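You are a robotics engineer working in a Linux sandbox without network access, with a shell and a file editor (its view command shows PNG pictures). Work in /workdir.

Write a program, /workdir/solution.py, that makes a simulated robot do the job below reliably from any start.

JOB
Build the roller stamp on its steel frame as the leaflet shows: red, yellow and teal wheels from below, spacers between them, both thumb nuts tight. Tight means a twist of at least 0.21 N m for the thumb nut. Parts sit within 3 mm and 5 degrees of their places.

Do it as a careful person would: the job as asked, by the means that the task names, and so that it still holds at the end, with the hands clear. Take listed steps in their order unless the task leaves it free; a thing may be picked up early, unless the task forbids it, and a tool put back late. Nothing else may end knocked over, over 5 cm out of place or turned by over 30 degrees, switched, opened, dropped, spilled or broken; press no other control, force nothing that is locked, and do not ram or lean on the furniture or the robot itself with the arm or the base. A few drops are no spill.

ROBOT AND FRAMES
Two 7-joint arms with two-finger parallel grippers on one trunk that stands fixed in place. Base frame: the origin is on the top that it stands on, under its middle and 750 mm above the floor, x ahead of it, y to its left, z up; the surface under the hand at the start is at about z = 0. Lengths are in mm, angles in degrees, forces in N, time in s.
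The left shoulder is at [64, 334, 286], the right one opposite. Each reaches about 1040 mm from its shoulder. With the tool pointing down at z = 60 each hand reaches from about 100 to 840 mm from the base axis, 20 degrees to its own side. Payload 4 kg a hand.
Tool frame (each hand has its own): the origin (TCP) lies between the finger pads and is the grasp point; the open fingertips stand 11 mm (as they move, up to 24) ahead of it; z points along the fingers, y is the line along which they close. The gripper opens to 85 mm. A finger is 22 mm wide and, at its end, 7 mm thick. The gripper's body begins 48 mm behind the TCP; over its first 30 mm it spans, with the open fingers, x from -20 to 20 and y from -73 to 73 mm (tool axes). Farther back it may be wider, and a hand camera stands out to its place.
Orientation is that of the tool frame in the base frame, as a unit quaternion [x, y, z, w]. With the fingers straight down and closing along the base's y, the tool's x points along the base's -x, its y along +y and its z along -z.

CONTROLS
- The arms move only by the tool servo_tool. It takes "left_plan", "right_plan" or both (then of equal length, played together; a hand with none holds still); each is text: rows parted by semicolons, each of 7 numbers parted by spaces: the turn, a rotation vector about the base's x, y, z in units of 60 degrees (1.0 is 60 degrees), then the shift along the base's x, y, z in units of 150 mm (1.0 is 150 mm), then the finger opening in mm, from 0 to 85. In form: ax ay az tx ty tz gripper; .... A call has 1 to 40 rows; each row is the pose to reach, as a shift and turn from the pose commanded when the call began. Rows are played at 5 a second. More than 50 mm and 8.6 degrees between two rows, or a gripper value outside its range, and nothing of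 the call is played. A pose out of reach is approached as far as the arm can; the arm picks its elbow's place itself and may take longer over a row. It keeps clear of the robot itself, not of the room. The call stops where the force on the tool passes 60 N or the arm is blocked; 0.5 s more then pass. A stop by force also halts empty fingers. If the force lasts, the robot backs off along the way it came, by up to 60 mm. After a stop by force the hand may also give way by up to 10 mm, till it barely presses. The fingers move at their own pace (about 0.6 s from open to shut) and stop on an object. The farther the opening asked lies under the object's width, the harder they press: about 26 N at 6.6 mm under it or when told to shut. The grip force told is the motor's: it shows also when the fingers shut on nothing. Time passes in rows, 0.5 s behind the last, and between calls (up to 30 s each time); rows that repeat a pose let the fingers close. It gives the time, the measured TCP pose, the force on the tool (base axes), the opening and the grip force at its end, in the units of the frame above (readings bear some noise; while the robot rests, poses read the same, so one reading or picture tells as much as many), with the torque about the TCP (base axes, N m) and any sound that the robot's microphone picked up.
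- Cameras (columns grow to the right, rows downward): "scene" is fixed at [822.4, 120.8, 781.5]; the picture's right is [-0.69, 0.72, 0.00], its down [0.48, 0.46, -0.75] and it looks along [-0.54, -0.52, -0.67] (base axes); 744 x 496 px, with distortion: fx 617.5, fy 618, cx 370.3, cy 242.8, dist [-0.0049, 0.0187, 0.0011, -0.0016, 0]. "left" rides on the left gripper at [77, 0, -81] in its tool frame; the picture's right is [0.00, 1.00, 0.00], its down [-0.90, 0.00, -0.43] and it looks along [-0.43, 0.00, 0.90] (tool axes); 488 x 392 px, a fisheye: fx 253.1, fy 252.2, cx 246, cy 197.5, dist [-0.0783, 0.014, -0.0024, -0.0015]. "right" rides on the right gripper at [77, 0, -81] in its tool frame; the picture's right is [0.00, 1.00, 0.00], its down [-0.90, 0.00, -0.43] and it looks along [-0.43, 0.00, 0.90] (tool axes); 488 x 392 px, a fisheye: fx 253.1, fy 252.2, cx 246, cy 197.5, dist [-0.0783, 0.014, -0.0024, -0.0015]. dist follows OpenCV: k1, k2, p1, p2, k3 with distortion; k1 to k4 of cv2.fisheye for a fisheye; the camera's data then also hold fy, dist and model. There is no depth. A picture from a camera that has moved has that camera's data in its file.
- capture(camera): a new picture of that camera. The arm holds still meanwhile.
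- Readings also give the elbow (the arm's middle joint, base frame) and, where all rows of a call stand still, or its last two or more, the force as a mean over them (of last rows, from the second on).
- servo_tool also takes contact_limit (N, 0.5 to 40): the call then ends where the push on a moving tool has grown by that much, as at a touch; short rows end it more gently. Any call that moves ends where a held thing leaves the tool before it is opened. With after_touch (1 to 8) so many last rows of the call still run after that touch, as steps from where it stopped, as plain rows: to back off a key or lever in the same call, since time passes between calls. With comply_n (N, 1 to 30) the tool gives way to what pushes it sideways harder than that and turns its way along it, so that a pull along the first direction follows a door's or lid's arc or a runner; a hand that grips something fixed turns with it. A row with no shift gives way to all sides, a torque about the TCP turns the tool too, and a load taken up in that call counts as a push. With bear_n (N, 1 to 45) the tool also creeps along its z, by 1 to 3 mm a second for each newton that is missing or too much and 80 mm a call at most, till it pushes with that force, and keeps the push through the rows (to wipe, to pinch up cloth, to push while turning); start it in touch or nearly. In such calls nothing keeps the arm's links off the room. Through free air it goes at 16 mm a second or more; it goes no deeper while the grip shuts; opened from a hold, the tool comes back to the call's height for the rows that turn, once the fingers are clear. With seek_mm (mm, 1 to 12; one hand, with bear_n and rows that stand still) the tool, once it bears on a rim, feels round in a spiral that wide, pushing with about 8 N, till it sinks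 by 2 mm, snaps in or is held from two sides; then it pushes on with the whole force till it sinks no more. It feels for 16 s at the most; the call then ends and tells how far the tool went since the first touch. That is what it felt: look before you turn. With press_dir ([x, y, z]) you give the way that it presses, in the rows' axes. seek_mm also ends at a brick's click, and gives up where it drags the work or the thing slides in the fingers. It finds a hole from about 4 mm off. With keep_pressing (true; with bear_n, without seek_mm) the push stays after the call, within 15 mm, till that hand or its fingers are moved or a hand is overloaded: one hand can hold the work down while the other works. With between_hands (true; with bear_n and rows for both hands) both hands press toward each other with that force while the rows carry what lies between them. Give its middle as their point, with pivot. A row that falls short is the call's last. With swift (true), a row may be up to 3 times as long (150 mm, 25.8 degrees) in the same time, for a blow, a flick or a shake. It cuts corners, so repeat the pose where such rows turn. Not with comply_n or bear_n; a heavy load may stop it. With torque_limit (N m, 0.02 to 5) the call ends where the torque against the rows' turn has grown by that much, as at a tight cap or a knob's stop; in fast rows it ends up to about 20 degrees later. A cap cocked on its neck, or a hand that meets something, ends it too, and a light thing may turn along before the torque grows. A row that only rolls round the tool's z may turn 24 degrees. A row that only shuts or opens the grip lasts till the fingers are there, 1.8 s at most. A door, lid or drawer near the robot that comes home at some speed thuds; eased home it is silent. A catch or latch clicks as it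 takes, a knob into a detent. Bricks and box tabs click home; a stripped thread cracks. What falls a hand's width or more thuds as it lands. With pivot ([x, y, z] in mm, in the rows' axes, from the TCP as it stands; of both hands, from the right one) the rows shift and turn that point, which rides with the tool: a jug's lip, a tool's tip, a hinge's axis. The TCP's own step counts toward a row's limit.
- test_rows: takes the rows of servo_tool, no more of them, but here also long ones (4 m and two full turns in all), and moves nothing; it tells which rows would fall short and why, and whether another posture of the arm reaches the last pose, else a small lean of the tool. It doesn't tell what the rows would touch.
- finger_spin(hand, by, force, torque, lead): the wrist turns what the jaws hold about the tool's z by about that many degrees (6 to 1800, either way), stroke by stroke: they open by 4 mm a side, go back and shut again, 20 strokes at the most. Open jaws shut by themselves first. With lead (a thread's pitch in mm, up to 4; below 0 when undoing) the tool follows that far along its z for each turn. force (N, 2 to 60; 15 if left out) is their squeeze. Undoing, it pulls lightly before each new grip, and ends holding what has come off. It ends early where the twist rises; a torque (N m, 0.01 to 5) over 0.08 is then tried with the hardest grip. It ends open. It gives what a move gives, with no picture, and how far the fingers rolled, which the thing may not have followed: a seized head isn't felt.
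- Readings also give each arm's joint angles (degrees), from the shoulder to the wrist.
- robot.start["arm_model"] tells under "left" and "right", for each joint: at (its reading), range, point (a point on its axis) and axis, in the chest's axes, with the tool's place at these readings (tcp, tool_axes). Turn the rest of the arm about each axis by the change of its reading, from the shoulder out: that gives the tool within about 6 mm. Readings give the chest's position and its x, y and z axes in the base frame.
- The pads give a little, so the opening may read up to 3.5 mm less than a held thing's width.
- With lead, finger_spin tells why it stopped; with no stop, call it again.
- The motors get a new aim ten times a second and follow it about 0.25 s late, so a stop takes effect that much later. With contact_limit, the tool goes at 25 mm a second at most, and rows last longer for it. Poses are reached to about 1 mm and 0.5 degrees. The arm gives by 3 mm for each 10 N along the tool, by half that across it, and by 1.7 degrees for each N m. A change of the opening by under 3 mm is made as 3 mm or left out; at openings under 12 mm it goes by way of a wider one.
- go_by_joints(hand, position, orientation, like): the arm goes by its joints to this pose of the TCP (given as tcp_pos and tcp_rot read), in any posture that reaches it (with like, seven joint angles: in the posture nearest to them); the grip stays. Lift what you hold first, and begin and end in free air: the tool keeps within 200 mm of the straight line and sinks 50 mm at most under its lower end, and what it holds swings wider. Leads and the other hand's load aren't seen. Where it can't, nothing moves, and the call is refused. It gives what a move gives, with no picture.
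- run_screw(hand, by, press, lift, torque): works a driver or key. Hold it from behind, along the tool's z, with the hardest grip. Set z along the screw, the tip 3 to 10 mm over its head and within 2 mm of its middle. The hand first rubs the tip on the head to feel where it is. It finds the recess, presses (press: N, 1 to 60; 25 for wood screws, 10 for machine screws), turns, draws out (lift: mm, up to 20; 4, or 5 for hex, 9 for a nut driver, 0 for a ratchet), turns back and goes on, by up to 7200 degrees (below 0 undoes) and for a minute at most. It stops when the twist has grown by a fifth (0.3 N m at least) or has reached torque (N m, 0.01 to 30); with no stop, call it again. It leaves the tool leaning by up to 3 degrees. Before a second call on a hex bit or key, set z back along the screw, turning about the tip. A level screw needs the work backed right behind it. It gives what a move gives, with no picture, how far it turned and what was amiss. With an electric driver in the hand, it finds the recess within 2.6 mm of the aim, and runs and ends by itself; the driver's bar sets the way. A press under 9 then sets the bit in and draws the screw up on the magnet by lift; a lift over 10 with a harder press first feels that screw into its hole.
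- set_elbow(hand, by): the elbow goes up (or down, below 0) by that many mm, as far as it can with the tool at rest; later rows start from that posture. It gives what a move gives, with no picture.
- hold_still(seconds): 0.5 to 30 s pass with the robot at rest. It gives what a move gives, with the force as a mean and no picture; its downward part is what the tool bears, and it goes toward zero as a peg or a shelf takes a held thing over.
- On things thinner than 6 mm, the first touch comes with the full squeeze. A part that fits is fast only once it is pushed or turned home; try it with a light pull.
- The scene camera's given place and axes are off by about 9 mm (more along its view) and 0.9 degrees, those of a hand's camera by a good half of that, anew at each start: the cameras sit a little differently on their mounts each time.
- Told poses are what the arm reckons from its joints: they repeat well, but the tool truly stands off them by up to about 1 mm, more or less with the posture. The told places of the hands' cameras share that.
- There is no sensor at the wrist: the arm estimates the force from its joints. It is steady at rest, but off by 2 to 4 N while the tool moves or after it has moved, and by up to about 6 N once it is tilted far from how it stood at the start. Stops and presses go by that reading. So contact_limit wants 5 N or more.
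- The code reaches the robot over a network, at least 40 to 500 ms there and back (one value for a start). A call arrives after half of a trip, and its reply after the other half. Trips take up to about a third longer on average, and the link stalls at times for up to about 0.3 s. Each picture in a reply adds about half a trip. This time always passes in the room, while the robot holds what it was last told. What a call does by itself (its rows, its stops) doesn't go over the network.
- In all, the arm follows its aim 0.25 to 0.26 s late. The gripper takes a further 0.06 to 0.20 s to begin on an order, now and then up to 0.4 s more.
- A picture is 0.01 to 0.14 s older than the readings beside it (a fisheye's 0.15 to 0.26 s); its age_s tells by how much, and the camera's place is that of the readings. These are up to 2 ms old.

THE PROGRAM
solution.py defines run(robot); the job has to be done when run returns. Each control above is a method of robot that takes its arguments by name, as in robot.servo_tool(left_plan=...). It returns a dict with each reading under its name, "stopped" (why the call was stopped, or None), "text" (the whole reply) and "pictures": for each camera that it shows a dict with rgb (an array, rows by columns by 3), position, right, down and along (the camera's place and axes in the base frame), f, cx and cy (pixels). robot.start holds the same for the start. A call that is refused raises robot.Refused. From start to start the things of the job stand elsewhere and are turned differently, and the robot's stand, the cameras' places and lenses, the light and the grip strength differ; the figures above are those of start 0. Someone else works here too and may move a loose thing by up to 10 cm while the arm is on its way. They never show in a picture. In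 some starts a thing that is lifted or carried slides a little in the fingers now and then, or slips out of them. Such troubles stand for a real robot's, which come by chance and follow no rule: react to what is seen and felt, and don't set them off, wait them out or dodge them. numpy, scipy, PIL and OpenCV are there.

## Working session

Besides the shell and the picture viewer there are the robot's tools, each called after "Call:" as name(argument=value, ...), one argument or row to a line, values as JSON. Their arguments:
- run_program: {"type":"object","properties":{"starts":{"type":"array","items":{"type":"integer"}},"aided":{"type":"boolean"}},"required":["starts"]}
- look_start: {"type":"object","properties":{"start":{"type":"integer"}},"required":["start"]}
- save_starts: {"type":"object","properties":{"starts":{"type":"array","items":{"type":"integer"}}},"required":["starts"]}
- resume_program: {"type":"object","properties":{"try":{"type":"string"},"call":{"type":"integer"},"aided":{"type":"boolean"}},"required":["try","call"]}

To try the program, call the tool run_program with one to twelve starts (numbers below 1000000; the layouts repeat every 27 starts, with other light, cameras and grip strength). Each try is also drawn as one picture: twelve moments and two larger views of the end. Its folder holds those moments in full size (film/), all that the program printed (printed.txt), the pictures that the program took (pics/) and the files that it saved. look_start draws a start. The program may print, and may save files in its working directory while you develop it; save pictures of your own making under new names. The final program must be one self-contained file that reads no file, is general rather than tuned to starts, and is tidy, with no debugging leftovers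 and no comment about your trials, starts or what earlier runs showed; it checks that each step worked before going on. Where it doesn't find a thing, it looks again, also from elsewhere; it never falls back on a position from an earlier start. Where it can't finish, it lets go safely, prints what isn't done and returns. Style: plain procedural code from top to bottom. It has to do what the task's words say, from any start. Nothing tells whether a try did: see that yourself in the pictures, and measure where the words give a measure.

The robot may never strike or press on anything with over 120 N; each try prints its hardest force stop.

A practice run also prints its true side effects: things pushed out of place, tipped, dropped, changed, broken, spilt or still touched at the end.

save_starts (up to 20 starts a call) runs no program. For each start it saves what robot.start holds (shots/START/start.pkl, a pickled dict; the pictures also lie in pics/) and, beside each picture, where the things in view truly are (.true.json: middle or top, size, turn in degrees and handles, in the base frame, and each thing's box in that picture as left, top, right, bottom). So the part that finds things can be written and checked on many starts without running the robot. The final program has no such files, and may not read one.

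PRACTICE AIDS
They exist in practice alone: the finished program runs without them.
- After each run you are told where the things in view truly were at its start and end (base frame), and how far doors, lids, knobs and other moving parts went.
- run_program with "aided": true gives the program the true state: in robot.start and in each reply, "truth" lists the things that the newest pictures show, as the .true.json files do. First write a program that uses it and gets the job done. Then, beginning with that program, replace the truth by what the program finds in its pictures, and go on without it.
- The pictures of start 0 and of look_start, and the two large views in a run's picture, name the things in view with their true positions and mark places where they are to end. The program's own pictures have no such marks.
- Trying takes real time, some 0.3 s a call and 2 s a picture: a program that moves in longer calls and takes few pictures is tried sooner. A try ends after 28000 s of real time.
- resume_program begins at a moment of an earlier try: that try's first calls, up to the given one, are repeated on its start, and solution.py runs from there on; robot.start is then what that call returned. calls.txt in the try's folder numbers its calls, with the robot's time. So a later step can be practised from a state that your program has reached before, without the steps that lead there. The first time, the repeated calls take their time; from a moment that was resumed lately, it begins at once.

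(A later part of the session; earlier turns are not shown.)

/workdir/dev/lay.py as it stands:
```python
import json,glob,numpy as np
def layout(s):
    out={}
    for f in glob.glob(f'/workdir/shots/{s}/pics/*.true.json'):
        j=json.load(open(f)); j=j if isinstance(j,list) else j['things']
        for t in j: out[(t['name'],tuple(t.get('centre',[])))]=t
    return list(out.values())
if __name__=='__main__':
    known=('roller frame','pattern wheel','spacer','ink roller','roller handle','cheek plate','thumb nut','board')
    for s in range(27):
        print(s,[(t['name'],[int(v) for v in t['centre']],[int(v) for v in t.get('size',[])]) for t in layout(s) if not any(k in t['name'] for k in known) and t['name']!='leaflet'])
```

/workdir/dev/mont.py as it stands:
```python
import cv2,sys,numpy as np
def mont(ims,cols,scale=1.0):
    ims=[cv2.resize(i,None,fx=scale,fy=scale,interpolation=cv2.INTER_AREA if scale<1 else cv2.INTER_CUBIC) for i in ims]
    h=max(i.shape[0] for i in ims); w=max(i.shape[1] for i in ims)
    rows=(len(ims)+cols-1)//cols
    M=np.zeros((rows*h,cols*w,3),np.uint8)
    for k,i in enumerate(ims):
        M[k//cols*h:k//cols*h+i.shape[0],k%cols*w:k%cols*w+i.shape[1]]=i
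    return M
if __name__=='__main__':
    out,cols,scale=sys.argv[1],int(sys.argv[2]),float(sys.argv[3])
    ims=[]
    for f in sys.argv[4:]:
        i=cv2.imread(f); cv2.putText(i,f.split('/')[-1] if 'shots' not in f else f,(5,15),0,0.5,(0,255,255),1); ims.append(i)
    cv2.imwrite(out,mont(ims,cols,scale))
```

```bash
cd /workdir; cat parts/7_job.py dev/tail.py
```

```text
# ---------------------------------------------------------------- taking and placing parts

def let_go(hand):
    HANDS[hand]['held'] = None
    set_fingers(hand, min(85, width_of(hand) + 12))


def close_on(part, move):
    """Grips a part as planned; tells False if the plan doesn't hold, as when the part has been moved."""
    hand, grip = move['hand'], move['grip']
    park(other_than(hand))
    rise(hand)
    set_fingers(hand, grip['opening'])
    if not all(within_reach(hand, move[end] @ grip['pose'], loaded(grip, part)) for end in ('start', 'goal')):
        return False
    part['pose'] = move['start']
    swing(hand, part['pose'] @ grip['pose'])
    lowest = carried(part['pose'] @ grip['pose'], hand_skin(grip['opening']))[:, 2].min()
    for height in (skin_at(part)[:, 2].max() + 9 - lowest, 0):
        if not follow(part, [look(hand)]):
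            raise Trouble(f"the {part['kind']} is not where it was")
        shift, turn = offset_of(part['pose'], move['start'])
        if shift > 5 or turn > 5:
            return False
        tool = part['pose'] @ grip['pose']
        settle(hand, raised(tool, tool_of(hand)[2, 3] - tool[2, 3]))
        if feel_to(hand, raised(tool, height), 8) > 2:
            raise Trouble(f"the hand met something on its way to the {part['kind']}")
    set_fingers(hand, 0)
    if abs(width_of(hand) - grip['width'] + 1) > 3:
        raise Trouble(f"the fingers missed the {part['kind']}")
    return True


def take(part, move):
    """Grips a part, sees how it sits between the fingers while it still rests, and lifts it."""
    hand = move['hand']
    if not close_on(part, move):
        return False
    fit([part], [look(hand)], FLAT if part['flat'] else LOOSE, (6, 4, 2.5, 1.3))
    tool = tool_of(hand)
    HANDS[hand].update(held=part, grip=inverse(part['pose']) @ tool)
    try:
        rise(hand)
    except Trouble:
        HANDS[hand]['shunned'].append(tool)
        if HANDS[hand]['held'] is not None:
            feel_to(hand, tool)
            let_go(hand)
        raise
    return True


def measure_grip(hand, view):
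    """Checks how the held part sits between the fingers, where it may have slid; tells whether it was seen."""
    part, tool = HANDS[hand]['held'], tool_of(hand)
    axes = tool[:3, :3]
    firm = fitted(part, [view], (6, 1, 0, 0, 0, 0), (4, 2.5, 1.3), axes=axes)
    if offset_of(firm['pose'], part['pose'])[0] < 1.4 and firm['match'] > 0.6 * part['match']:
        HANDS[hand]['grip'] = inverse((firm['pose'] + part['pose']) / 2) @ tool
        return True
    trials = [dict(part, pose=tool @ pose_of((x, 0, z), (0, pitch, 0)) @ inverse(HANDS[hand]['grip']))
              for x, z, pitch in grid((-5, 0, 5), (0, 4), (-20, -10, 0, 10, 20))]
    trials = [fitted(trial, [view], (6, 0, 6, 0, 9, 0), (5, 3), (part,), axes) for trial in trials]
    slid = fitted(best_of(trials), [view], (6, 0, 6, 0, 9, 0), (3, 2, 1.3), (part,), axes)
    seen = slid if slid['quality'] > 1.2 * firm['quality'] else firm
    if seen['quality'] > 0.7 * SURE:
        part.update(seen)
        HANDS[hand]['grip'] = inverse(seen['pose']) @ tool
    return seen['quality'] > 0.7 * SURE


def put_down(hand, goal):
    """Sets the held part on the table or a board."""
    part = HANDS[hand]['held']
    swing(hand, goal @ HANDS[hand]['grip'])
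    measure_grip(hand, look(hand))
    tool = goal @ HANDS[hand]['grip']
    swing(hand, tool)
    feel_to(hand, raised(tool, -1), 6)
    let_go(hand)
    part.update(pose=goal, flat=True)
    views = [look(hand)]
    rise(hand)
    if not follow(part, views + [look(hand)]):
        raise Trouble(f"the {part['kind']} did not stay where it was put")


def lookouts(hand, tool, frame):
    """Two poses near the given one, well apart, from which the camera sees the most of the frame past the load."""
    bulk, here, options = bulk_of(hand), tool_of(hand), []
    for angle, distance in grid(np.arange(0, 360, 30), (35, 55)):
        pose = aloft(shifted(tool, distance * heading(angle)), bulk)
        if ease_of(hand, pose) > 0:
            view = dict(RIG['view'], told=pose @ inverse(here) @ RIG['view']['told'])
            load = placed(form_of(HANDS[hand]['held'])['solids'], pose @ inverse(HANDS[hand]['grip']))
            points = visible_edges(view, frame, load)[0]
            steep = unit(camera_of(view)[:3, 3] - points)[:, 2]
            options.append((np.sum(steep ** 2 * (1 + points[:, 2] / 20)), len(options), pose))
    poses = [pose for _, _, pose in sorted(options, reverse=True)] or [tool]
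    return [pose for pose in poses if apart(pose, poses[0]) > 55][:1] + poses[:1]


def thread_on(hand, step, twin):
    """Brings the held part over its post and down it as far as the hand may go; tells whether it went on."""
    part, frame = HANDS[hand]['held'], known('frame')[0]
    views, seen = [], False
    for pose in lookouts(hand, seat_of(step) @ twin @ HANDS[hand]['grip'], frame):
        swing(hand, pose)
        view = look(hand)
        seen |= measure_grip(hand, view)
        views.append(masked(view, solids_of(part)))
    if not seen or not follow(frame, views, (part,)):
        raise Trouble(f'the {step[0]} or the frame is not to be seen')
    seat = seat_of(step) @ twin
    tool = seat @ HANDS[hand]['grip']
    height = release_height(tool, width_of(hand), part, 15)
    if height is None or ease_of(hand, tool) < -0.2:
        raise Trouble(f'the {step[0]} sits badly in the fingers')
    travel = step[3] - skin_at(part, seat)[:, 2].min()
    swing(hand, tool)
    for nudge in [0 * UP, *circle(1.6, count=6)]:
        entry = shifted(tool, nudge + travel * UP)
        settle(hand, raised(entry, 4))
        glide(hand, raised(entry, -min(10, travel - height)), step=2, contact_limit=5)
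        if entry[2, 3] - tool_of(hand)[2, 3] > min(6, travel - height - 2):
            if tool_of(hand)[2, 3] > tool[2, 3] + height + 1:
                feel_to(hand, shifted(tool, nudge + height * UP), 12)
            return True
    return False


def mount(part, move, step):
    """Puts a held part on its post and looks where it has come to rest."""
    hand, frame = move['hand'], known('frame')[0]
    twin = inverse(seat_of(step)) @ move['goal']
    if not any(thread_on(hand, step, twin) for _ in range(3)):
        raise Trouble(f'the {step[0]} does not go onto its post')
    let_go(hand)
    part.update(pose=seat_of(step), flat=True)
    views = [look(hand)]
    rise(hand)
    views.append(look(hand))
    if not (follow(frame, views) and follow(part, views)):
        raise Trouble(f'the {step[0]} is not to be seen on its post')


def look_for(kinds):
    """Surveys the bench, from other sides each time, while something of these kinds is missing."""
    for round_number in range(3):
        if set(kinds) & set(missing()):
            survey(round_number)
    return True


def find(kind):
    if not known(kind):
        look_for([kind])
    if not known(kind):
        raise Impasse(f'there is no {kind} to be seen')
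    return known(kind)


def set_aside(part, final=None):
    """Stands a part on a free spot, or else first clears away a part that hinders taking it."""
    move = move_aside(part, list(ways_to_pick(part, part['pose'])), final)
    if move is not None:
        if take(part, move):
            put_down(move['hand'], move['goal'])
        return
    for other in sorted(neighbours(part), key=lambda other: apart(other['pose'], part['pose'])):
        if other['kind'] in GRIPS and other['kind'] != 'frame' and any(ways_to_pick(part, part['pose'], (other,))):
            move = move_aside(other, list(ways_to_pick(other, other['pose'])))
            if move is not None and take(other, move):
                return put_down(move['hand'], move['goal'])
    raise Trouble(f"no hand can take the {part['kind']}")


def empty_hands():
    """Sets down or lets go what the hands hold, and raises them."""
    for hand in ('right', 'left'):
        state, part = HANDS[hand], HANDS[hand]['held']
        if part is not None:
            rise(hand)
            grip = {'pose': state['grip'], 'width': int(width_of(hand)), 'cost': 0}
            move = move_aside(part, [{'hand': hand, 'grip': grip, 'cost': 0}])
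            put_down(hand, move['goal'] if move else free_spots(part, form_of(part)['rests'][0])[0])
        elif state['opening'] == 0:
            let_go(hand)
        rise(hand)


def recover():
    """Empties the hands and looks at the place where the work went wrong."""
    place = min((tool_of(hand)[:3, 3] for hand in HANDS), key=lambda point: point[2])
    empty_hands()
    look_around(place)


def work_at(task, *arguments):
    """Repeats a task till it tells that it is done, recovering from what goes wrong."""
    upset = False
    for _ in range(14):
        try:
            if upset:
                recover()
            upset = False
            if task(*arguments):
                return
        except Trouble as trouble:
            print('Trying again:', trouble)
            upset = True
    raise Impasse('it keeps going wrong')


# ---------------------------------------------------------------- the job

def prepare_site():
    """Clears room in reach of both hands and stands the frame there."""
    frame = find('frame')[0]
    RIG['site'] = site = choose_site()
    for blocker in in_the_way(site):
        if blocker['kind'] in GRIPS:
            step = next(step for step in STEPS if step[0] == blocker['kind'])
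            set_aside(blocker, site @ pose_of((step[1], 0, step[2])))
            return False
    shift, turn = offset_of(frame['pose'], site)
    if shift < 12 and turn < 8:
        return True
    picks = list(ways_to_pick(frame, frame['pose']))
    for share in (1, 0.6):
        move = best_move(frame, picks, turned(site, (1 - share) * turn_between(site, frame['pose'])), 1)
        if move is not None:
            if take(frame, move):
                put_down(move['hand'], move['goal'])
            return False
    raise Trouble('no hand can move the frame')


def seated(part, step):
    local = inverse(seat_of(step)) @ part['pose']
    return np.hypot(*local[:2, 3]) < 2.5 and -6 < local[2, 3] < 3 and tilt_of(local) < 4 \
        and (form_of(part)['round'] or abs(yaw_of(local)) < 4)


def add_part(step):
    """Brings the step's part onto the frame, by way of a free spot where one grip can't do it."""
    find('frame')
    part = min(find(step[0]), key=lambda part: apart(part['pose'], seat_of(step)))
    if seated(part, step):
        forget(part)
        BUILT.append(list(step))
        FORMS['frame'] = assembly_form(BUILT)
        return True
    move = move_home(part, part['pose'], seat_of(step)) if part['flat'] else None
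    if move is None:
        set_aside(part, seat_of(step))
    elif take(part, move):
        mount(part, move, step)
    return False


def see_nut(step, views):
    """Measures where a nut is on its post."""
    if not follow(known('frame')[0], views):
        raise Trouble('the stamp is not where it was')
    FORMS['frame'] = assembly_form([other for other in BUILT if other is not step])
    nut = on_post((*step[:2], NUT_HOME, step[3]), views)
    if nut['quality'] >= SURE:
        step[2] = nut['pose'][2, 3]
    FORMS['frame'] = assembly_form(BUILT)
    if nut['quality'] < SURE:
        raise Trouble('a thumb nut is not to be seen on its post')
    return nut['pose'][:3, 3]


def screw_down(step):
    """Spins a nut with the right hand till it is down on the cheek plate and has taken the twist."""
    grip, views = GRIPS['thumb nut'][0], []
    set_fingers('right', grip['opening'])
    for _ in range(8):
        bearing = posture_of('right', down(seat_of(step)[:3, 3], 0))[0]
        swing('right', level(*seat_of(step)[:3, 3], bearing + 312) @ raised(grip['pose'], 15))
        place = see_nut(step, views + [look('right')])
        tool = level(*place[:2], max(step[2], NUT_HOME) + 1, bearing + 312) @ grip['pose']
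        settle('right', raised(tool, 18))
        if feel_to('right', tool, 8) > 2:
            raise Trouble('the hand met something on its way to a thumb nut')
        settle('right', tool)
        stopped = control('finger_spin', hand='right', by=1800, lead=PITCH, torque=TWIST)
        HANDS['right']['opening'] = width_of('right')
        set_fingers('right', grip['opening'])
        views = [look('right')]
        rise('right')
        if 'torque asked for' in (stopped or ''):
            see_nut(step, views + [look('right')])
            if step[2] < NUT_HOME + 1.5:
                return
    raise Trouble('a thumb nut does not come tight')


def tighten_nuts():
    """Holds the stamp by its handle with the left hand and tightens both nuts, then each of them once more."""
    frame = find('frame')[0]
    others = solids_of(*all_but(frame))
    holds = [grip for grip in HOLDS if room_at(frame['pose'] @ grip['pose'], grip['opening'], others) > 3]
    if not holds:
        raise Trouble('the left hand has no room to hold the handle')
    if not close_on(frame, {'hand': 'left', 'grip': holds[0], 'start': frame['pose'], 'goal': frame['pose']}):
        return False
    for step in BUILT[-2:] * 2:
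        screw_down(step)
    park('right')
    set_fingers('left', holds[0]['opening'])
    park('left')
    return True


def withdraw():
    """Sets down what the hands hold and takes them away from the work."""
    try:
        empty_hands()
        for hand in HANDS:
            park(hand)
    except Trouble as trouble:
        print('The hands could not be taken away:', trouble)


def run(robot):
    RIG.update(robot=robot, reply=robot.start)
    to_do = [('find the parts', look_for, KIT), ('stand the frame in reach of both hands', prepare_site),
             *[('put on the ' + step[0], add_part, step) for step in STEPS], ('tighten the thumb nuts', tighten_nuts)]
    try:
        while to_do:
            work_at(*to_do[0][1:])
            to_do.pop(0)
        print('The roller stamp is built and both thumb nuts are tight.')
    except Impasse as impasse:
        print(f'Giving up, as {impasse}. Not done:', ', '.join(task[0] for task in to_do))
    withdraw()


# ======== development only
import time as _time, pickle as _pickle
_log = open('log.txt', 'w'); _T0 = _time.time(); _TRUTH = {}
np.set_printoptions(suppress=True, linewidth=220, precision=1)
_print = print
def log(*a):
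    _log.write('%4d %5.0f ' % (_N[0], RIG['reply']['time_s']) + ' '.join(str(x) for x in a) + '\n'); _log.flush()
def print(*a):
    _print(*a); log('PRINT', *a)
_N = [0]
_TRUE={'frame':'roller frame','red wheel':'red pattern','yellow wheel':'yellow pattern','teal wheel':'teal pattern','blue wheel':'blue pattern','spacer':'spacer','ink roller':'ink roller','handle':'roller handle','cheek plate':'cheek plate','thumb nut':'thumb nut','board':' board','rails':'zzz'}
def _err(item):
    c = carried(item['pose'], {'frame': (0, 0, 39), 'handle': (39, 0, 0)}.get(item['kind'], (0, 0, 0)))
    ts = [t for t in _TRUTH.get('now', []) if _TRUE[item['kind']] in t['name'] and 'centre' in t]
    if not ts: return ''
    t = min(ts, key=lambda t: np.linalg.norm(c - t['centre'])); e = c - t['centre']
    dy = wrapped(yaw_of(item['pose']) - t.get('yaw', 0)) if item['kind'] in ('frame', 'handle', 'cheek plate') else 0
    return 'ERR %s dyaw %.1f tilt %.0f/%s' % (e.round(1), dy, tilt_of(item['pose']), t.get('tilt'))
def _d(item):
    return '%s %s yaw %.1f tilt %.1f q %.2f m %.2f n %d %s' % (item['kind'], item['pose'][:3, 3].round(1), yaw_of(item['pose']), tilt_of(item['pose']), item.get('quality', 0), item.get('match', 0), item.get('shown', 0), '' if item.get('flat') else 'LEANS')
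class _Spy:
    def __init__(self, robot): self._r = robot; self.start = robot.start; self.Refused = robot.Refused
    def __getattr__(self, name):
        def call(**kw):
            r = getattr(self._r, name)(**kw); _N[0] += 1
            if name == 'capture':
                if 'truth' in r: _TRUTH['now'] = r['truth']
            elif name != 'test_rows':
                h = kw.get('hand') or ('left' if 'left_plan' in kw else 'right')
                extra = [l for l in r['text'].split('\n') if not l.startswith(('left_', 'right_', 'chest', 'time_s', 'left joints', 'right joints', 'stopped'))]
                if r['stopped'] or extra or name != 'servo_tool' or _VERBOSE:
                    log('   .', name, h, {k: v for k, v in kw.items() if 'plan' not in k and k != 'hand'}, r[h + '_tcp_pos'], 'F', r[h + '_force'], 'w', r[h + '_width'], 'Q', np.round(r[h + '_joint angles']).astype(int).tolist(), (r['stopped'] or '')[:90].replace('the force on the tool changed', 'touch'), ' | '.join(extra)[:200])
            return r
        return call
_VERBOSE = False
def _wrap(name, before=None, after=None):
    f = globals()[name]
    def g(*a, **k):
        if before: before(*a, **k)
        t = _time.process_time(); r = f(*a, **k); t = _time.process_time() - t
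        if after: after(r, *a, **k)
        if t > 8: log('   slow', name, round(t))
        return r
    globals()[name] = g
def _mv(m):
    if not m: return None
    return '%s cost %.2f grip %.2f w %d pick %s place %s at %s' % (m['hand'], m['cost'], m['grip']['cost'], m['grip']['width'], posture_of(m['hand'], m['start'] @ m['grip']['pose']).round(0) if 'start' in m else '', posture_of(m['hand'], m['goal'] @ m['grip']['pose']).round(0), m['goal'][:3, 3].round(0))
_wrap('follow', after=lambda r, t, v, *a: log('  follow', r, len(v), _d(t), _err(t)))
_wrap('take', before=lambda p, m: log('TAKE', p['kind'], _mv(m)), after=lambda r, p, m: log('  took', r, width_of(m['hand']), (inverse(HANDS[m['hand']]['grip'])[:3, 3] - inverse(m['grip']['pose'])[:3, 3]).round(1) if r else ''))
_wrap('measure_grip', before=lambda h, v: _TRUTH.update(grip=HANDS[h]['grip']), after=lambda r, h, v: log('  grip', r, (inverse(HANDS[h]['grip'])[:3, 3] - inverse(_TRUTH['grip'])[:3, 3]).round(1), turn_between(inverse(_TRUTH['grip']), inverse(HANDS[h]['grip'])).round(1), _err(HANDS[h]['held'])))
_wrap('thread_on', after=lambda r, h, s, t: log('  thread', r, HANDS[h]['held']['pose'][:3, 3].round(1), 'seat', seat_of(s)[:3, 3].round(1)))
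_wrap('put_down', before=lambda h, g: log('PUT', h, g[:3, 3].round(0), round(yaw_of(g))))
_wrap('survey', after=lambda r, *a: (log('SURVEY missing', missing(), [round(float(b['match']), 2) for b in BOARDS], [np.r_[MOUNTS[h][:3, 3], turn_between(np.eye(4), MOUNTS[h])].round(1).tolist() for h in MOUNTS]), [log('     ', _d(t)) for t in THINGS if t['kind'] != 'rails' and (t['quality'] < 0.52 or not t['flat'])]))
_wrap('look_around', before=lambda p: log('AROUND', np.round(p)), after=lambda r, p: log('  missing', missing()))
_wrap('choose_site', after=lambda r: log('SITE', r[:3, 3], round(yaw_of(r))))
_wrap('within_reach', after=lambda r, h, t, b: r or log('  UNREACHABLE', h, t[:3, 3].round(), posture_of(h, t).round()))
_wrap('see_nut', after=lambda r, s, v: log('  nut', s[1], r.round(1), 'post', seat_of(s)[:2, 3].round(1), _err({'kind': 'thumb nut', 'pose': pose_of(r)})))
def _firm(h, v):
    p = HANDS[h]['held']; f = fitted(p, [v], (6, 1, 0, 0, 0, 0), (4, 2.5, 1.3), axes=tool_of(h)[:3, :3]); log('  firm %.2f m %.2f / %.2f' % (offset_of(f['pose'], p['pose'])[0], f['match'], p['match']))
_wrap('measure_grip', before=_firm)
_wrap('move_aside'); _wrap('best_move')
def _save(tag):
    _pickle.dump(dict(THINGS=THINGS, BOARDS=BOARDS, BUILT=BUILT, MOUNTS=MOUNTS, HANDS=HANDS, frame=FORMS['frame'], site=RIG.get('site'), reply={k: v for k, v in RIG['reply'].items() if k != 'pictures'}), open('state_%03d.pkl' % _N[0], 'wb'))
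_wrap('work_at', before=lambda t, *a: (log('==== WORK', t.__name__, str(a)[:40]), _save(t.__name__)))
_wrap('look', after=lambda r, h: _save('look'))
_run = run
def run(robot):
    try:
        if '_RESUME' in globals():
            import base64, zlib
            s = _pickle.loads(zlib.decompress(base64.b64decode(_RESUME)))
            THINGS[:] = s['THINGS']; BOARDS[:] = s['BOARDS']; BUILT[:] = s['BUILT']; MOUNTS.update(s['MOUNTS']); HANDS.update(s['HANDS']); FORMS['frame'] = assembly_form(BUILT); _N[0] = _CALL
            if s['site'] is not None: RIG['site'] = s['site']
            w = work_at; skip = [(2 + len(BUILT)) if s['site'] is not None else 1]
            def later(*a):
                skip[0] -= 1
                if skip[0] < 0: w(*a)
            globals()['work_at'] = later
        _run(_Spy(robot))
    except Exception:
        import traceback; log(traceback.format_exc()); _print(traceback.format_exc()[-300:])
    log('END real', round(_time.time() - _T0), 'cpu', round(_time.process_time()))
```

```bash
cd /workdir; cat runs/024_start13/printed.txt | head -30; grep -n "WORK\|PRINT" runs/024_start13/log.txt | head -60; ls runs/024_start13 | grep -v state_
```

```text
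Trying again: a part slipped out of the fingers
Trying again: no hand can take the cheek plate
Trying again: no hand can take the cheek plate
Trying again: no hand can take the cheek plate
Trying again: no hand can take the cheek plate
Trying again: no hand can take the cheek plate
Trying again: no hand can take the cheek plate
Trying again: no hand can take the cheek plate
Trying again: no hand can take the cheek plate
Trying again: no hand can take the cheek plate
Trying again: no hand can take the cheek plate
Trying again: no hand can take the cheek plate
Trying again: no hand can take the cheek plate
Trying again: no hand can take the cheek plate
Giving up, as it keeps going wrong. Not done: put on the cheek plate, put on the thumb nut, put on the thumb nut, tighten the thumb nuts
1:   0     0 ==== WORK look_for (['red wheel', 'yellow wheel', 'teal whe
5:  22    45 ==== WORK prepare_site ()
16:  49   104 ==== WORK add_part (('red wheel', -54.0, 11, 78),)
29:  78   150 ==== WORK add_part (('spacer', -54.0, 21.5, 78),)
45: 123   210 ==== WORK add_part (('yellow wheel', -54.0, 32, 78),)
58: 154   251 ==== WORK add_part (('spacer', -54.0, 42.5, 78),)
72: 183   292 ==== WORK add_part (('teal wheel', -54.0, 53, 78),)
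85: 212   332 ==== WORK add_part (('ink roller', -13.5, 31.5, 66),)
98: 239   373 ==== WORK add_part (('handle', 42.0, 32.25, 78),)
121: 300   474 ==== WORK add_part (('cheek plate', 0, 62.5, 78),)
129: 322   508 PRINT Trying again: a part slipped out of the fingers
135: 332   533 PRINT Trying again: no hand can take the cheek plate
141: 340   553 PRINT Trying again: no hand can take the cheek plate
148: 348   574 PRINT Trying again: no hand can take the cheek plate
155: 356   595 PRINT Trying again: no hand can take the cheek plate
161: 364   616 PRINT Trying again: no hand can take the cheek plate
165: 372   638 PRINT Trying again: no hand can take the cheek plate
169: 380   657 PRINT Trying again: no hand can take the cheek plate
174: 388   677 PRINT Trying again: no hand can take the cheek plate
179: 396   696 PRINT Trying again: no hand can take the cheek plate
184: 404   716 PRINT Trying again: no hand can take the cheek plate
188: 412   734 PRINT Trying again: no hand can take the cheek plate
192: 420   751 PRINT Trying again: no hand can take the cheek plate
195: 428   767 PRINT Trying again: no hand can take the cheek plate
196: 428   767 PRINT Giving up, as it keeps going wrong. Not done: put on the cheek plate, put on the thumb nut, put on the thumb nut, tighten the thumb nuts
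calls.txt
film
film.png
log.txt
pics
printed.txt
solution.py
```

```bash
cd /workdir; cat dev/off.py dev/see.py dev/ed.py
```

```text
import sys,json,glob,pickle,time
sys.path.insert(0,'/workdir/dev')
from mont import mont
from lay import layout
for _f in sorted(glob.glob('/workdir/parts/*.py')): exec(compile(open(_f).read(),_f,'exec'))
CAM_IN_TOOL=np.eye(4); CAM_IN_TOOL[:3,:3]=np.array([[0,1,0],[-.9031,0,-.4294],[-.4294,0,.9031]]).T; CAM_IN_TOOL[:3,3]=[76.2,0,-81.2]
def loadv(path,opening=85):
    j=json.load(open(path.replace('.png','.json'))); j['rgb']=cv2.imread(path)[:,:,::-1].copy()
    v=view_of(j,'left' if 'left' in path else 'right',np.eye(4),opening); tool=v['told']@inverse(CAM_IN_TOOL)
    v=view_of(j,v['hand'],tool,opening); v['rgb']=j['rgb']; v['path']=path; return v
def draw(view,items,scale=2,crop=None):
    im=cv2.resize(view['rgb'][:,:,::-1],None,fx=scale,fy=scale,interpolation=cv2.INTER_CUBIC); allp=[]
    for it in items:
        p,t=visible_edges(view,it,solids_of(*neighbours(it)))
        if not len(p): continue
        px=(pixels_of(view,p)+.5)*scale-.5; allp.append(px)
        for u in px: cv2.circle(im,(int(round(u[0])),int(round(u[1]))),1,(0,255,0),-1)
    if crop and allp:
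        a=np.concatenate(allp); lo=np.maximum(a.min(0)-25,0).astype(int); hi=(a.max(0)+25).astype(int)
        im=im[lo[1]:hi[1],lo[0]:hi[0]]
    if crop: im=cv2.resize(im,None,fx=crop/max(im.shape),fy=crop/max(im.shape),interpolation=cv2.INTER_AREA)
    return im
TRUE={'frame':'roller frame','red wheel':'red pattern','yellow wheel':'yellow pattern','teal wheel':'teal pattern','blue wheel':'blue pattern','spacer':'spacer','ink roller':'ink roller','handle':'roller handle','cheek plate':'cheek plate','thumb nut':'thumb nut','board':' board'}
def error(item,L):
    c=carried(item['pose'],{'frame':(0,0,39),'handle':(39,0,0)}.get(item['kind'],(0,0,0)))
    ts=[t for t in L if TRUE[item['kind']] in t['name'] and 'centre' in t]
    if not ts: return None
    t=min(ts,key=lambda t:np.linalg.norm(c-t['centre'])); e=c-t['centre']
    dy=wrapped(yaw_of(item['pose'])-t['yaw']) if item['kind'] in('frame','handle','cheek plate') else 0
    if item['kind']=='board': e[2]=0
    return np.r_[e,dy,tilt_of(item['pose'])-min(t['tilt'],180-t['tilt']) if item['kind']!='board' else 0]
def reset():
    THINGS.clear(); BOARDS.clear(); BUILT.clear(); FORMS["frame"]=frame_form(); MOUNTS['left']=np.eye(4); MOUNTS['right']=np.eye(4)
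def restore(run,n):
    s=pickle.load(open('%s/state_%03d.pkl'%(run,n),'rb'))
    THINGS[:]=s['THINGS']; BOARDS[:]=s['BOARDS']; BUILT[:]=s['BUILT']; MOUNTS.update(s['MOUNTS']); HANDS.update(s['HANDS']); FORMS['frame']=assembly_form(BUILT)
    RIG['reply']=s['reply']
    if s['site'] is not None: RIG['site']=s['site']
    return s
def viewat(run,n):
    s=pickle.load(open('%s/state_%03d.pkl'%(run,n),'rb')); p=picat(run,n)
    h='left' if 'left' in p else 'right'; return loadv(p,min(85,max(0,s['reply'][h+'_width'])))
def picat(run,n):
    caps=[int(l.split()[0]) for l in open(run+'/calls.txt') if l.split()[-1]=='capture']
    ps=sorted([p for p in glob.glob(run+'/pics/*.png') if '/000_' not in p],key=lambda p:int(p.split('/')[-1].split('_')[0]))
    return ps[caps.index(n)]
def sheet(ims,cols,size,out='dev/m1.png'):
    W=np.zeros(((len(ims)+cols-1)//cols*size,cols*size,3),np.uint8)
    for i,im in enumerate(ims):
        f=size/max(im.shape[:2]); im=cv2.resize(im,None,fx=f,fy=f,interpolation=cv2.INTER_AREA)[:size,:size]
        W[(i//cols)*size:(i//cols)*size+im.shape[0],(i%cols)*size:(i%cols)*size+im.shape[1]]=im
    cv2.imwrite('/workdir/'+out,W)
np.set_printoptions(suppress=True,precision=2,linewidth=200)
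exec(open('/workdir/dev/off.py').read())
# see.py size cols run:n:kind[,kind][:raw] ...   (state as of the following dump, so the fit's result shows)
ims=[]
for a in sys.argv[3:]:
    run,n,kinds,*o=a.split(':'); run='runs/'+run; n=int(n)
    ns=sorted(int(p.split('_')[-1][:-4]) for p in glob.glob(run+'/state_*.pkl'))
    restore(run,[k for k in ns if k>n][0] if 'next' in o else n); v=viewat(run,n)
    its=[t for k in kinds.split(',') for t in THINGS if k and k in t['kind']]
    if len(its)>1 and 'all' not in o: its=[min(its,key=lambda t:apart(t['pose'],camera_of(v)))]
    ims.append(draw(v,its,4,600) if its and 'full' not in o else draw(v,its,2))
sheet(ims,int(sys.argv[2]),int(sys.argv[1]))
def sub(p,pairs):
    p='/workdir/'+p; s=open(p).read()
    for a,b in pairs:
        assert s.count(a)==1,(p,a,s.count(a)); s=s.replace(a,b)
    open(p,'w').write(s)
def between(p,a,b,new):
    p='/workdir/'+p; s=open(p).read(); i=s.index(a); j=s.index(b,i) if b else len(s); open(p,'w').write(s[:i]+new+s[j:])
```

```bash
cd /workdir; dev/lg 024_start13 300 345 200; echo; dev/lg 024_start4 0 9999 150 | grep -B8 -A6 PRINT | head -120
```

```text
 300 474 follow True 2 frame [325.6 -339.6 -0. ] yaw 91.2 q 0.77 m 0.64 n 644 ERR [-0.4 -0.6 -0. ] dyaw 0.2
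 300 474 follow True 2 handle [325.4 -297.6 32.1] yaw 91.6 q 0.84 m 0.70 n 299 ERR [-0.7 0.4 0.1] dyaw -0.4
 300 474 slow work_at 10
 300 474 ==== WORK add_part (('cheek plate', 0, 62.5, 78),)
 300 474 TAKE cheek plate left cost 0.86 grip 0.60 w 48 pick [-74. 402. 50. -9. 12. 195.] place [-66. 642. 93. -7. 52. 207.] at [326. -340. 62.]
 306 486 follow True 1 cheek plate [181.2 -139.2 20. ] yaw 98.8 q 0.83 m 0.75 n 182 ERR [-0.8 -1.2 0. ] dyaw -0.2
 311 493 follow True 1 cheek plate [181.1 -139.1 20. ] yaw 98.8 q 0.80 m 0.74 n 154 ERR [-0.9 -1.1 0. ] dyaw -0.2
 318 503 took True 48.0 [-0.7 0.6 0.7]
 320 505 firm 2.05 m 0.36 / 0.68
 320 505 grip True [-1.9 -0. 6.7] [-0. -1.4 -0. ] ERR [-0.9 -0.2 -0.5] dyaw 0.4 tilt 1/2
 322 507 . left {} [371.5, -337.0, 126.1] F [1.7, 0.8, 1.4] w 0.0 stopped in row 3 (left hand): the held thing left the tool; the commanded pose is now the 
 322 508 PRINT Trying again: a part slipped out of the fingers
 323 509 AROUND [372. -337. 126.]
 332 533 missing []
 332 533 PRINT Trying again: no hand can take the cheek plate
 332 533 AROUND [383. -295. 154.]
 340 553 missing []
 340 553 PRINT Trying again: no hand can take the cheek plate
 340 553 AROUND [382. -252. 154.]

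 33 78 follow True 1 frame [159.2 -346.6 0. ] yaw 86.6 q 0.86 m 0.72 n 412 ERR [-0.8 -0.6 0. ] dyaw -0.4
 40 87 took True 8.2 [1.3 -0. -0.1]
 40 87 PUT left [325. -371. 0.] 90
 42 89 firm 0.67 m 0.12 / 0.68
 42 89 grip False [0. 0. 0.] [0. 0. 0.] ERR [2.8 -29.4 33.8] dyaw 14.0 tilt 0/42
 44 91 . left {'cl': 6} [331.1, -304.1, 156.2] F [-2.7, -1.2, 0.3] w 8.2 touch 7
 45 93 . left {'cl': 6} [331.1, -303.7, 156.9] F [-2.0, -0.1, 0.1] w 8.2 touch 3
 48 95 follow False 2 frame [325. -371. 0.] yaw 90.0 q 0.86 m 0.68 n 342 ERR [-7. -63. -4.] dyaw 18.0 tilt 0/4
 48 95 PRINT Trying again: the frame did not stay where it was put
 48 95 AROUND [330. -304. 156.]
 57 118 missing []
 57 118 SITE [325. -371. 0.] 90
 57 118 TAKE frame right cost 0.14 grip 0.00 w 8 pick [-3. 262. 94. 13. 19. 273.] place [-12. 271. 91. 0. 20. 258.] at [325. -371. 0.]
 62 124 follow True 1 frame [333.9 -304.2 4.5] yaw 71.7 tilt 4.1 q 0.88 m 0.73 n 391 LEANS ERR [1.1 1.1 0.4] dyaw -0.3 tilt 4/4
 67 129 follow True 1 frame [333.4 -304.6 4.5] yaw 71.7 tilt 4.1 q 0.88 m 0.73 n 394 LEANS ERR [0.6 0.7 0.4] dyaw -0.3 tilt 4/4
--
 107 183 thread True [325.6 -425. 71. ] seat [325.3 -424.5 11. ]
 111 186 follow True 2 frame [325.6 -370.5 -0. ] yaw 89.6 q 0.82 m 0.68 n 627 ERR [-0.4 0.5 -0. ] dyaw -0.4
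 111 186 follow True 2 red wheel [325.3 -424.7 8.9] yaw 89.6 q 0.68 m 0.58 n 268 ERR [0.3 1.3 -2.1]
 111 186 ==== WORK add_part (('spacer', -54.0, 21.5, 78),)
 111 186 TAKE spacer right cost 0.05 grip 0.00 w 24 pick [-47. 394. 57. 0. 27. 238.] place [-20. 282. 66. 0. 15. 101.] at [325. -424. 21.]
 117 192 follow True 1 spacer [329.3 -617.3 12.5] yaw 75.0 q 0.83 m 0.82 n 61 ERR [0.3 0.7 -0.5]
 121 195 . right {'cl': 8} [329.6, -617.9, 83.7] F [2.1, -1.1, 0.6] w 42.1 touch 9
 122 198 . right {'cl': 8} [329.5, -618.1, 83.7] F [1.5, -1.2, 0.4] w 42.1 touch 3
 122 199 PRINT Trying again: the hand met something on its way to the spacer
 123 200 AROUND [330. -618. 84.]
 131 217 missing []
 131 217 TAKE spacer right cost 0.81 grip 0.00 w 24 pick [-47. 394. 57. -0. 27. 118.] place [-20. 282. 66. 0. 15. 101.] at [325. -424. 21.]
 137 228 follow True 1 spacer [328.7 -618.4 12.5] yaw -165.0 q 0.74 m 0.73 n 61 ERR [-0.3 -0.4 -0.5]
 142 235 follow True 1 spacer [328.5 -618.9 12.5] yaw -165.0 q 0.66 m 0.65 n 63 ERR [-0.5 -0.9 -0.5]
 149 243 took True 24.2 [-0.4 0.4 1. ]
--
 250 380 follow True 2 frame [327.4 -370.5 0. ] yaw 90.4 q 0.69 m 0.58 n 985 ERR [0.4 -0.5 0. ] dyaw 0.4
 250 380 follow True 2 teal wheel [327.9 -424.7 53.5] yaw 90.8 q 0.64 m 0.54 n 302 ERR [0.9 -0.7 0.5]
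 250 380 ==== WORK add_part (('ink roller', -13.5, 31.5, 66),)
 250 380 TAKE ink roller right cost 0.00 grip 0.00 w 28 pick [-51. 368. 88. -0. 29. 264.] place [-11. 273. 85. 0. 18. 78.] at [327. -384. 32.]
 258 392 follow True 1 ink roller [289.8 -616.1 34.5] yaw 45.0 q 0.93 m 0.87 n 130 ERR [0.8 0.9 -0.5]
 261 396 follow True 1 ink roller [289.7 -616. 34.5] yaw 45.0 q 0.89 m 0.83 n 131 ERR [0.7 1. -0.5]
 268 406 took True 27.7 [-0.2 0.7 0.4]
 269 406 . right {} [343.8, -516.7, 152.8] F [0.5, -3.2, 0.3] w 5.1 stopped in row 16 (right hand): the held thing left the tool; the commanded pose i
 269 410 PRINT Trying again: a part slipped out of the fingers
 270 411 AROUND [344. -517. 153.]
 277 426 missing []
 277 426 TAKE ink roller right cost 0.00 grip 0.00 w 28 pick [-36. 344. 88. 0. 27. 181.] place [-11. 273. 85. -0. 18. 258.] at [327. -383. 32.]
 282 434 follow True 1 ink roller [339.3 -529.8 34.5] yaw 143.4 q 0.92 m 0.86 n 130 ERR [0.3 0.2 -0.5]
 286 438 follow True 1 ink roller [339.1 -529.8 34.5] yaw 143.4 q 0.87 m 0.82 n 131 ERR [0.1 0.2 -0.5]
 293 447 took True 26.9 [-0.7 0.4 -0.1]
--
 334 502 thread True [328. -328.7 92.4] seat [328.1 -328.7 32.3]
 337 503 follow True 2 frame [328.1 -370.9 -0. ] yaw 90.4 q 0.68 m 0.57 n 902 ERR [1.1 0.1 -0. ] dyaw -0.6
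 337 503 follow True 2 handle [326.9 -328.9 32.5] yaw 90.3 q 0.84 m 0.70 n 334 ERR [0.7 0.1 0.5] dyaw 0.3
 337 503 ==== WORK add_part (('cheek plate', 0, 62.5, 78),)
 337 503 TAKE cheek plate right cost 0.46 grip 0.00 w 48 pick [63. 264. 59. -0. 11. 169.] place [-9. 271. 101. 0. 22. 81.] at [328. -371. 62.]
 342 510 follow True 1 cheek plate [178.6 -93.2 20. ] yaw 73.9 q 0.89 m 0.80 n 182 ERR [-0.4 0.8 0. ] dyaw -0.1
 347 517 follow True 1 cheek plate [178.6 -93.4 20. ] yaw 74.0 q 0.76 m 0.70 n 166 ERR [-0.4 0.6 0. ]
 354 524 . right {} [178.7, -93.2, 109.6] F [0.5, -0.4, -2.0] w 0.0 stopped in row 5 (right hand): the held thing left the tool; the commanded pose is
 354 526 PRINT Trying again: a part slipped out of the fingers
 356 528 AROUND [179. -93. 110.]
 363 542 missing []
 363 542 TAKE cheek plate left cost 0.74 grip 0.60 w 48 pick [-68. 370. 50. -41. 14. 257.] place [-67. 673. 93. -7. 58. 206.] at [328. -371. 62.]
 370 558 follow True 1 cheek plate [178.1 -93.9 20. ] yaw 74.5 q 0.76 m 0.69 n 182 ERR [-0.9 0.1 0. ] dyaw 0.5
 375 566 follow True 1 cheek plate [177.4 -94.5 20. ] yaw 74.4 q 0.78 m 0.71 n 154 ERR [-1.6 -0.5 0. ] dyaw 0.4
 382 575 took True 48.0 [-0.3 0.6 0.3]
--
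 449 664 grip True [0.4 -0.2 -0. ] [-0. -0. 0.] ERR [-0.3 1.4 -0.1] tilt 0/1
 451 666 firm 0.07 m 0.51 / 0.46
 451 666 grip True [-0. -0. -0.] [0. -0. 0.] ERR [-0.3 0.6 -0.4] tilt 0/1
 451 666 follow True 2 frame [327.5 -369.6 0. ] yaw 90.8 q 0.72 m 0.60 n 718 ERR [0.5 0.4 0. ] dyaw -0.2
 456 673 thread True [328.5 -423.5 79.8] seat [328.2 -423.6 80. ]
 460 676 follow True 2 frame [327.4 -370.2 0. ] yaw 91.3 q 0.65 m 0.54 n 626 ERR [-0.6 -0.2 0. ] dyaw 0.3
 460 676 follow True 2 thumb nut [328.4 -424.5 80.9] yaw 90.8 q 0.69 m 0.63 n 164 ERR [0.4 -0.5 0.9]
 460 676 ==== WORK <lambda> ()
 460 676 PRINT The roller stamp is built and both thumb nuts are tight.
 461 680 END real 483 cpu 68
```

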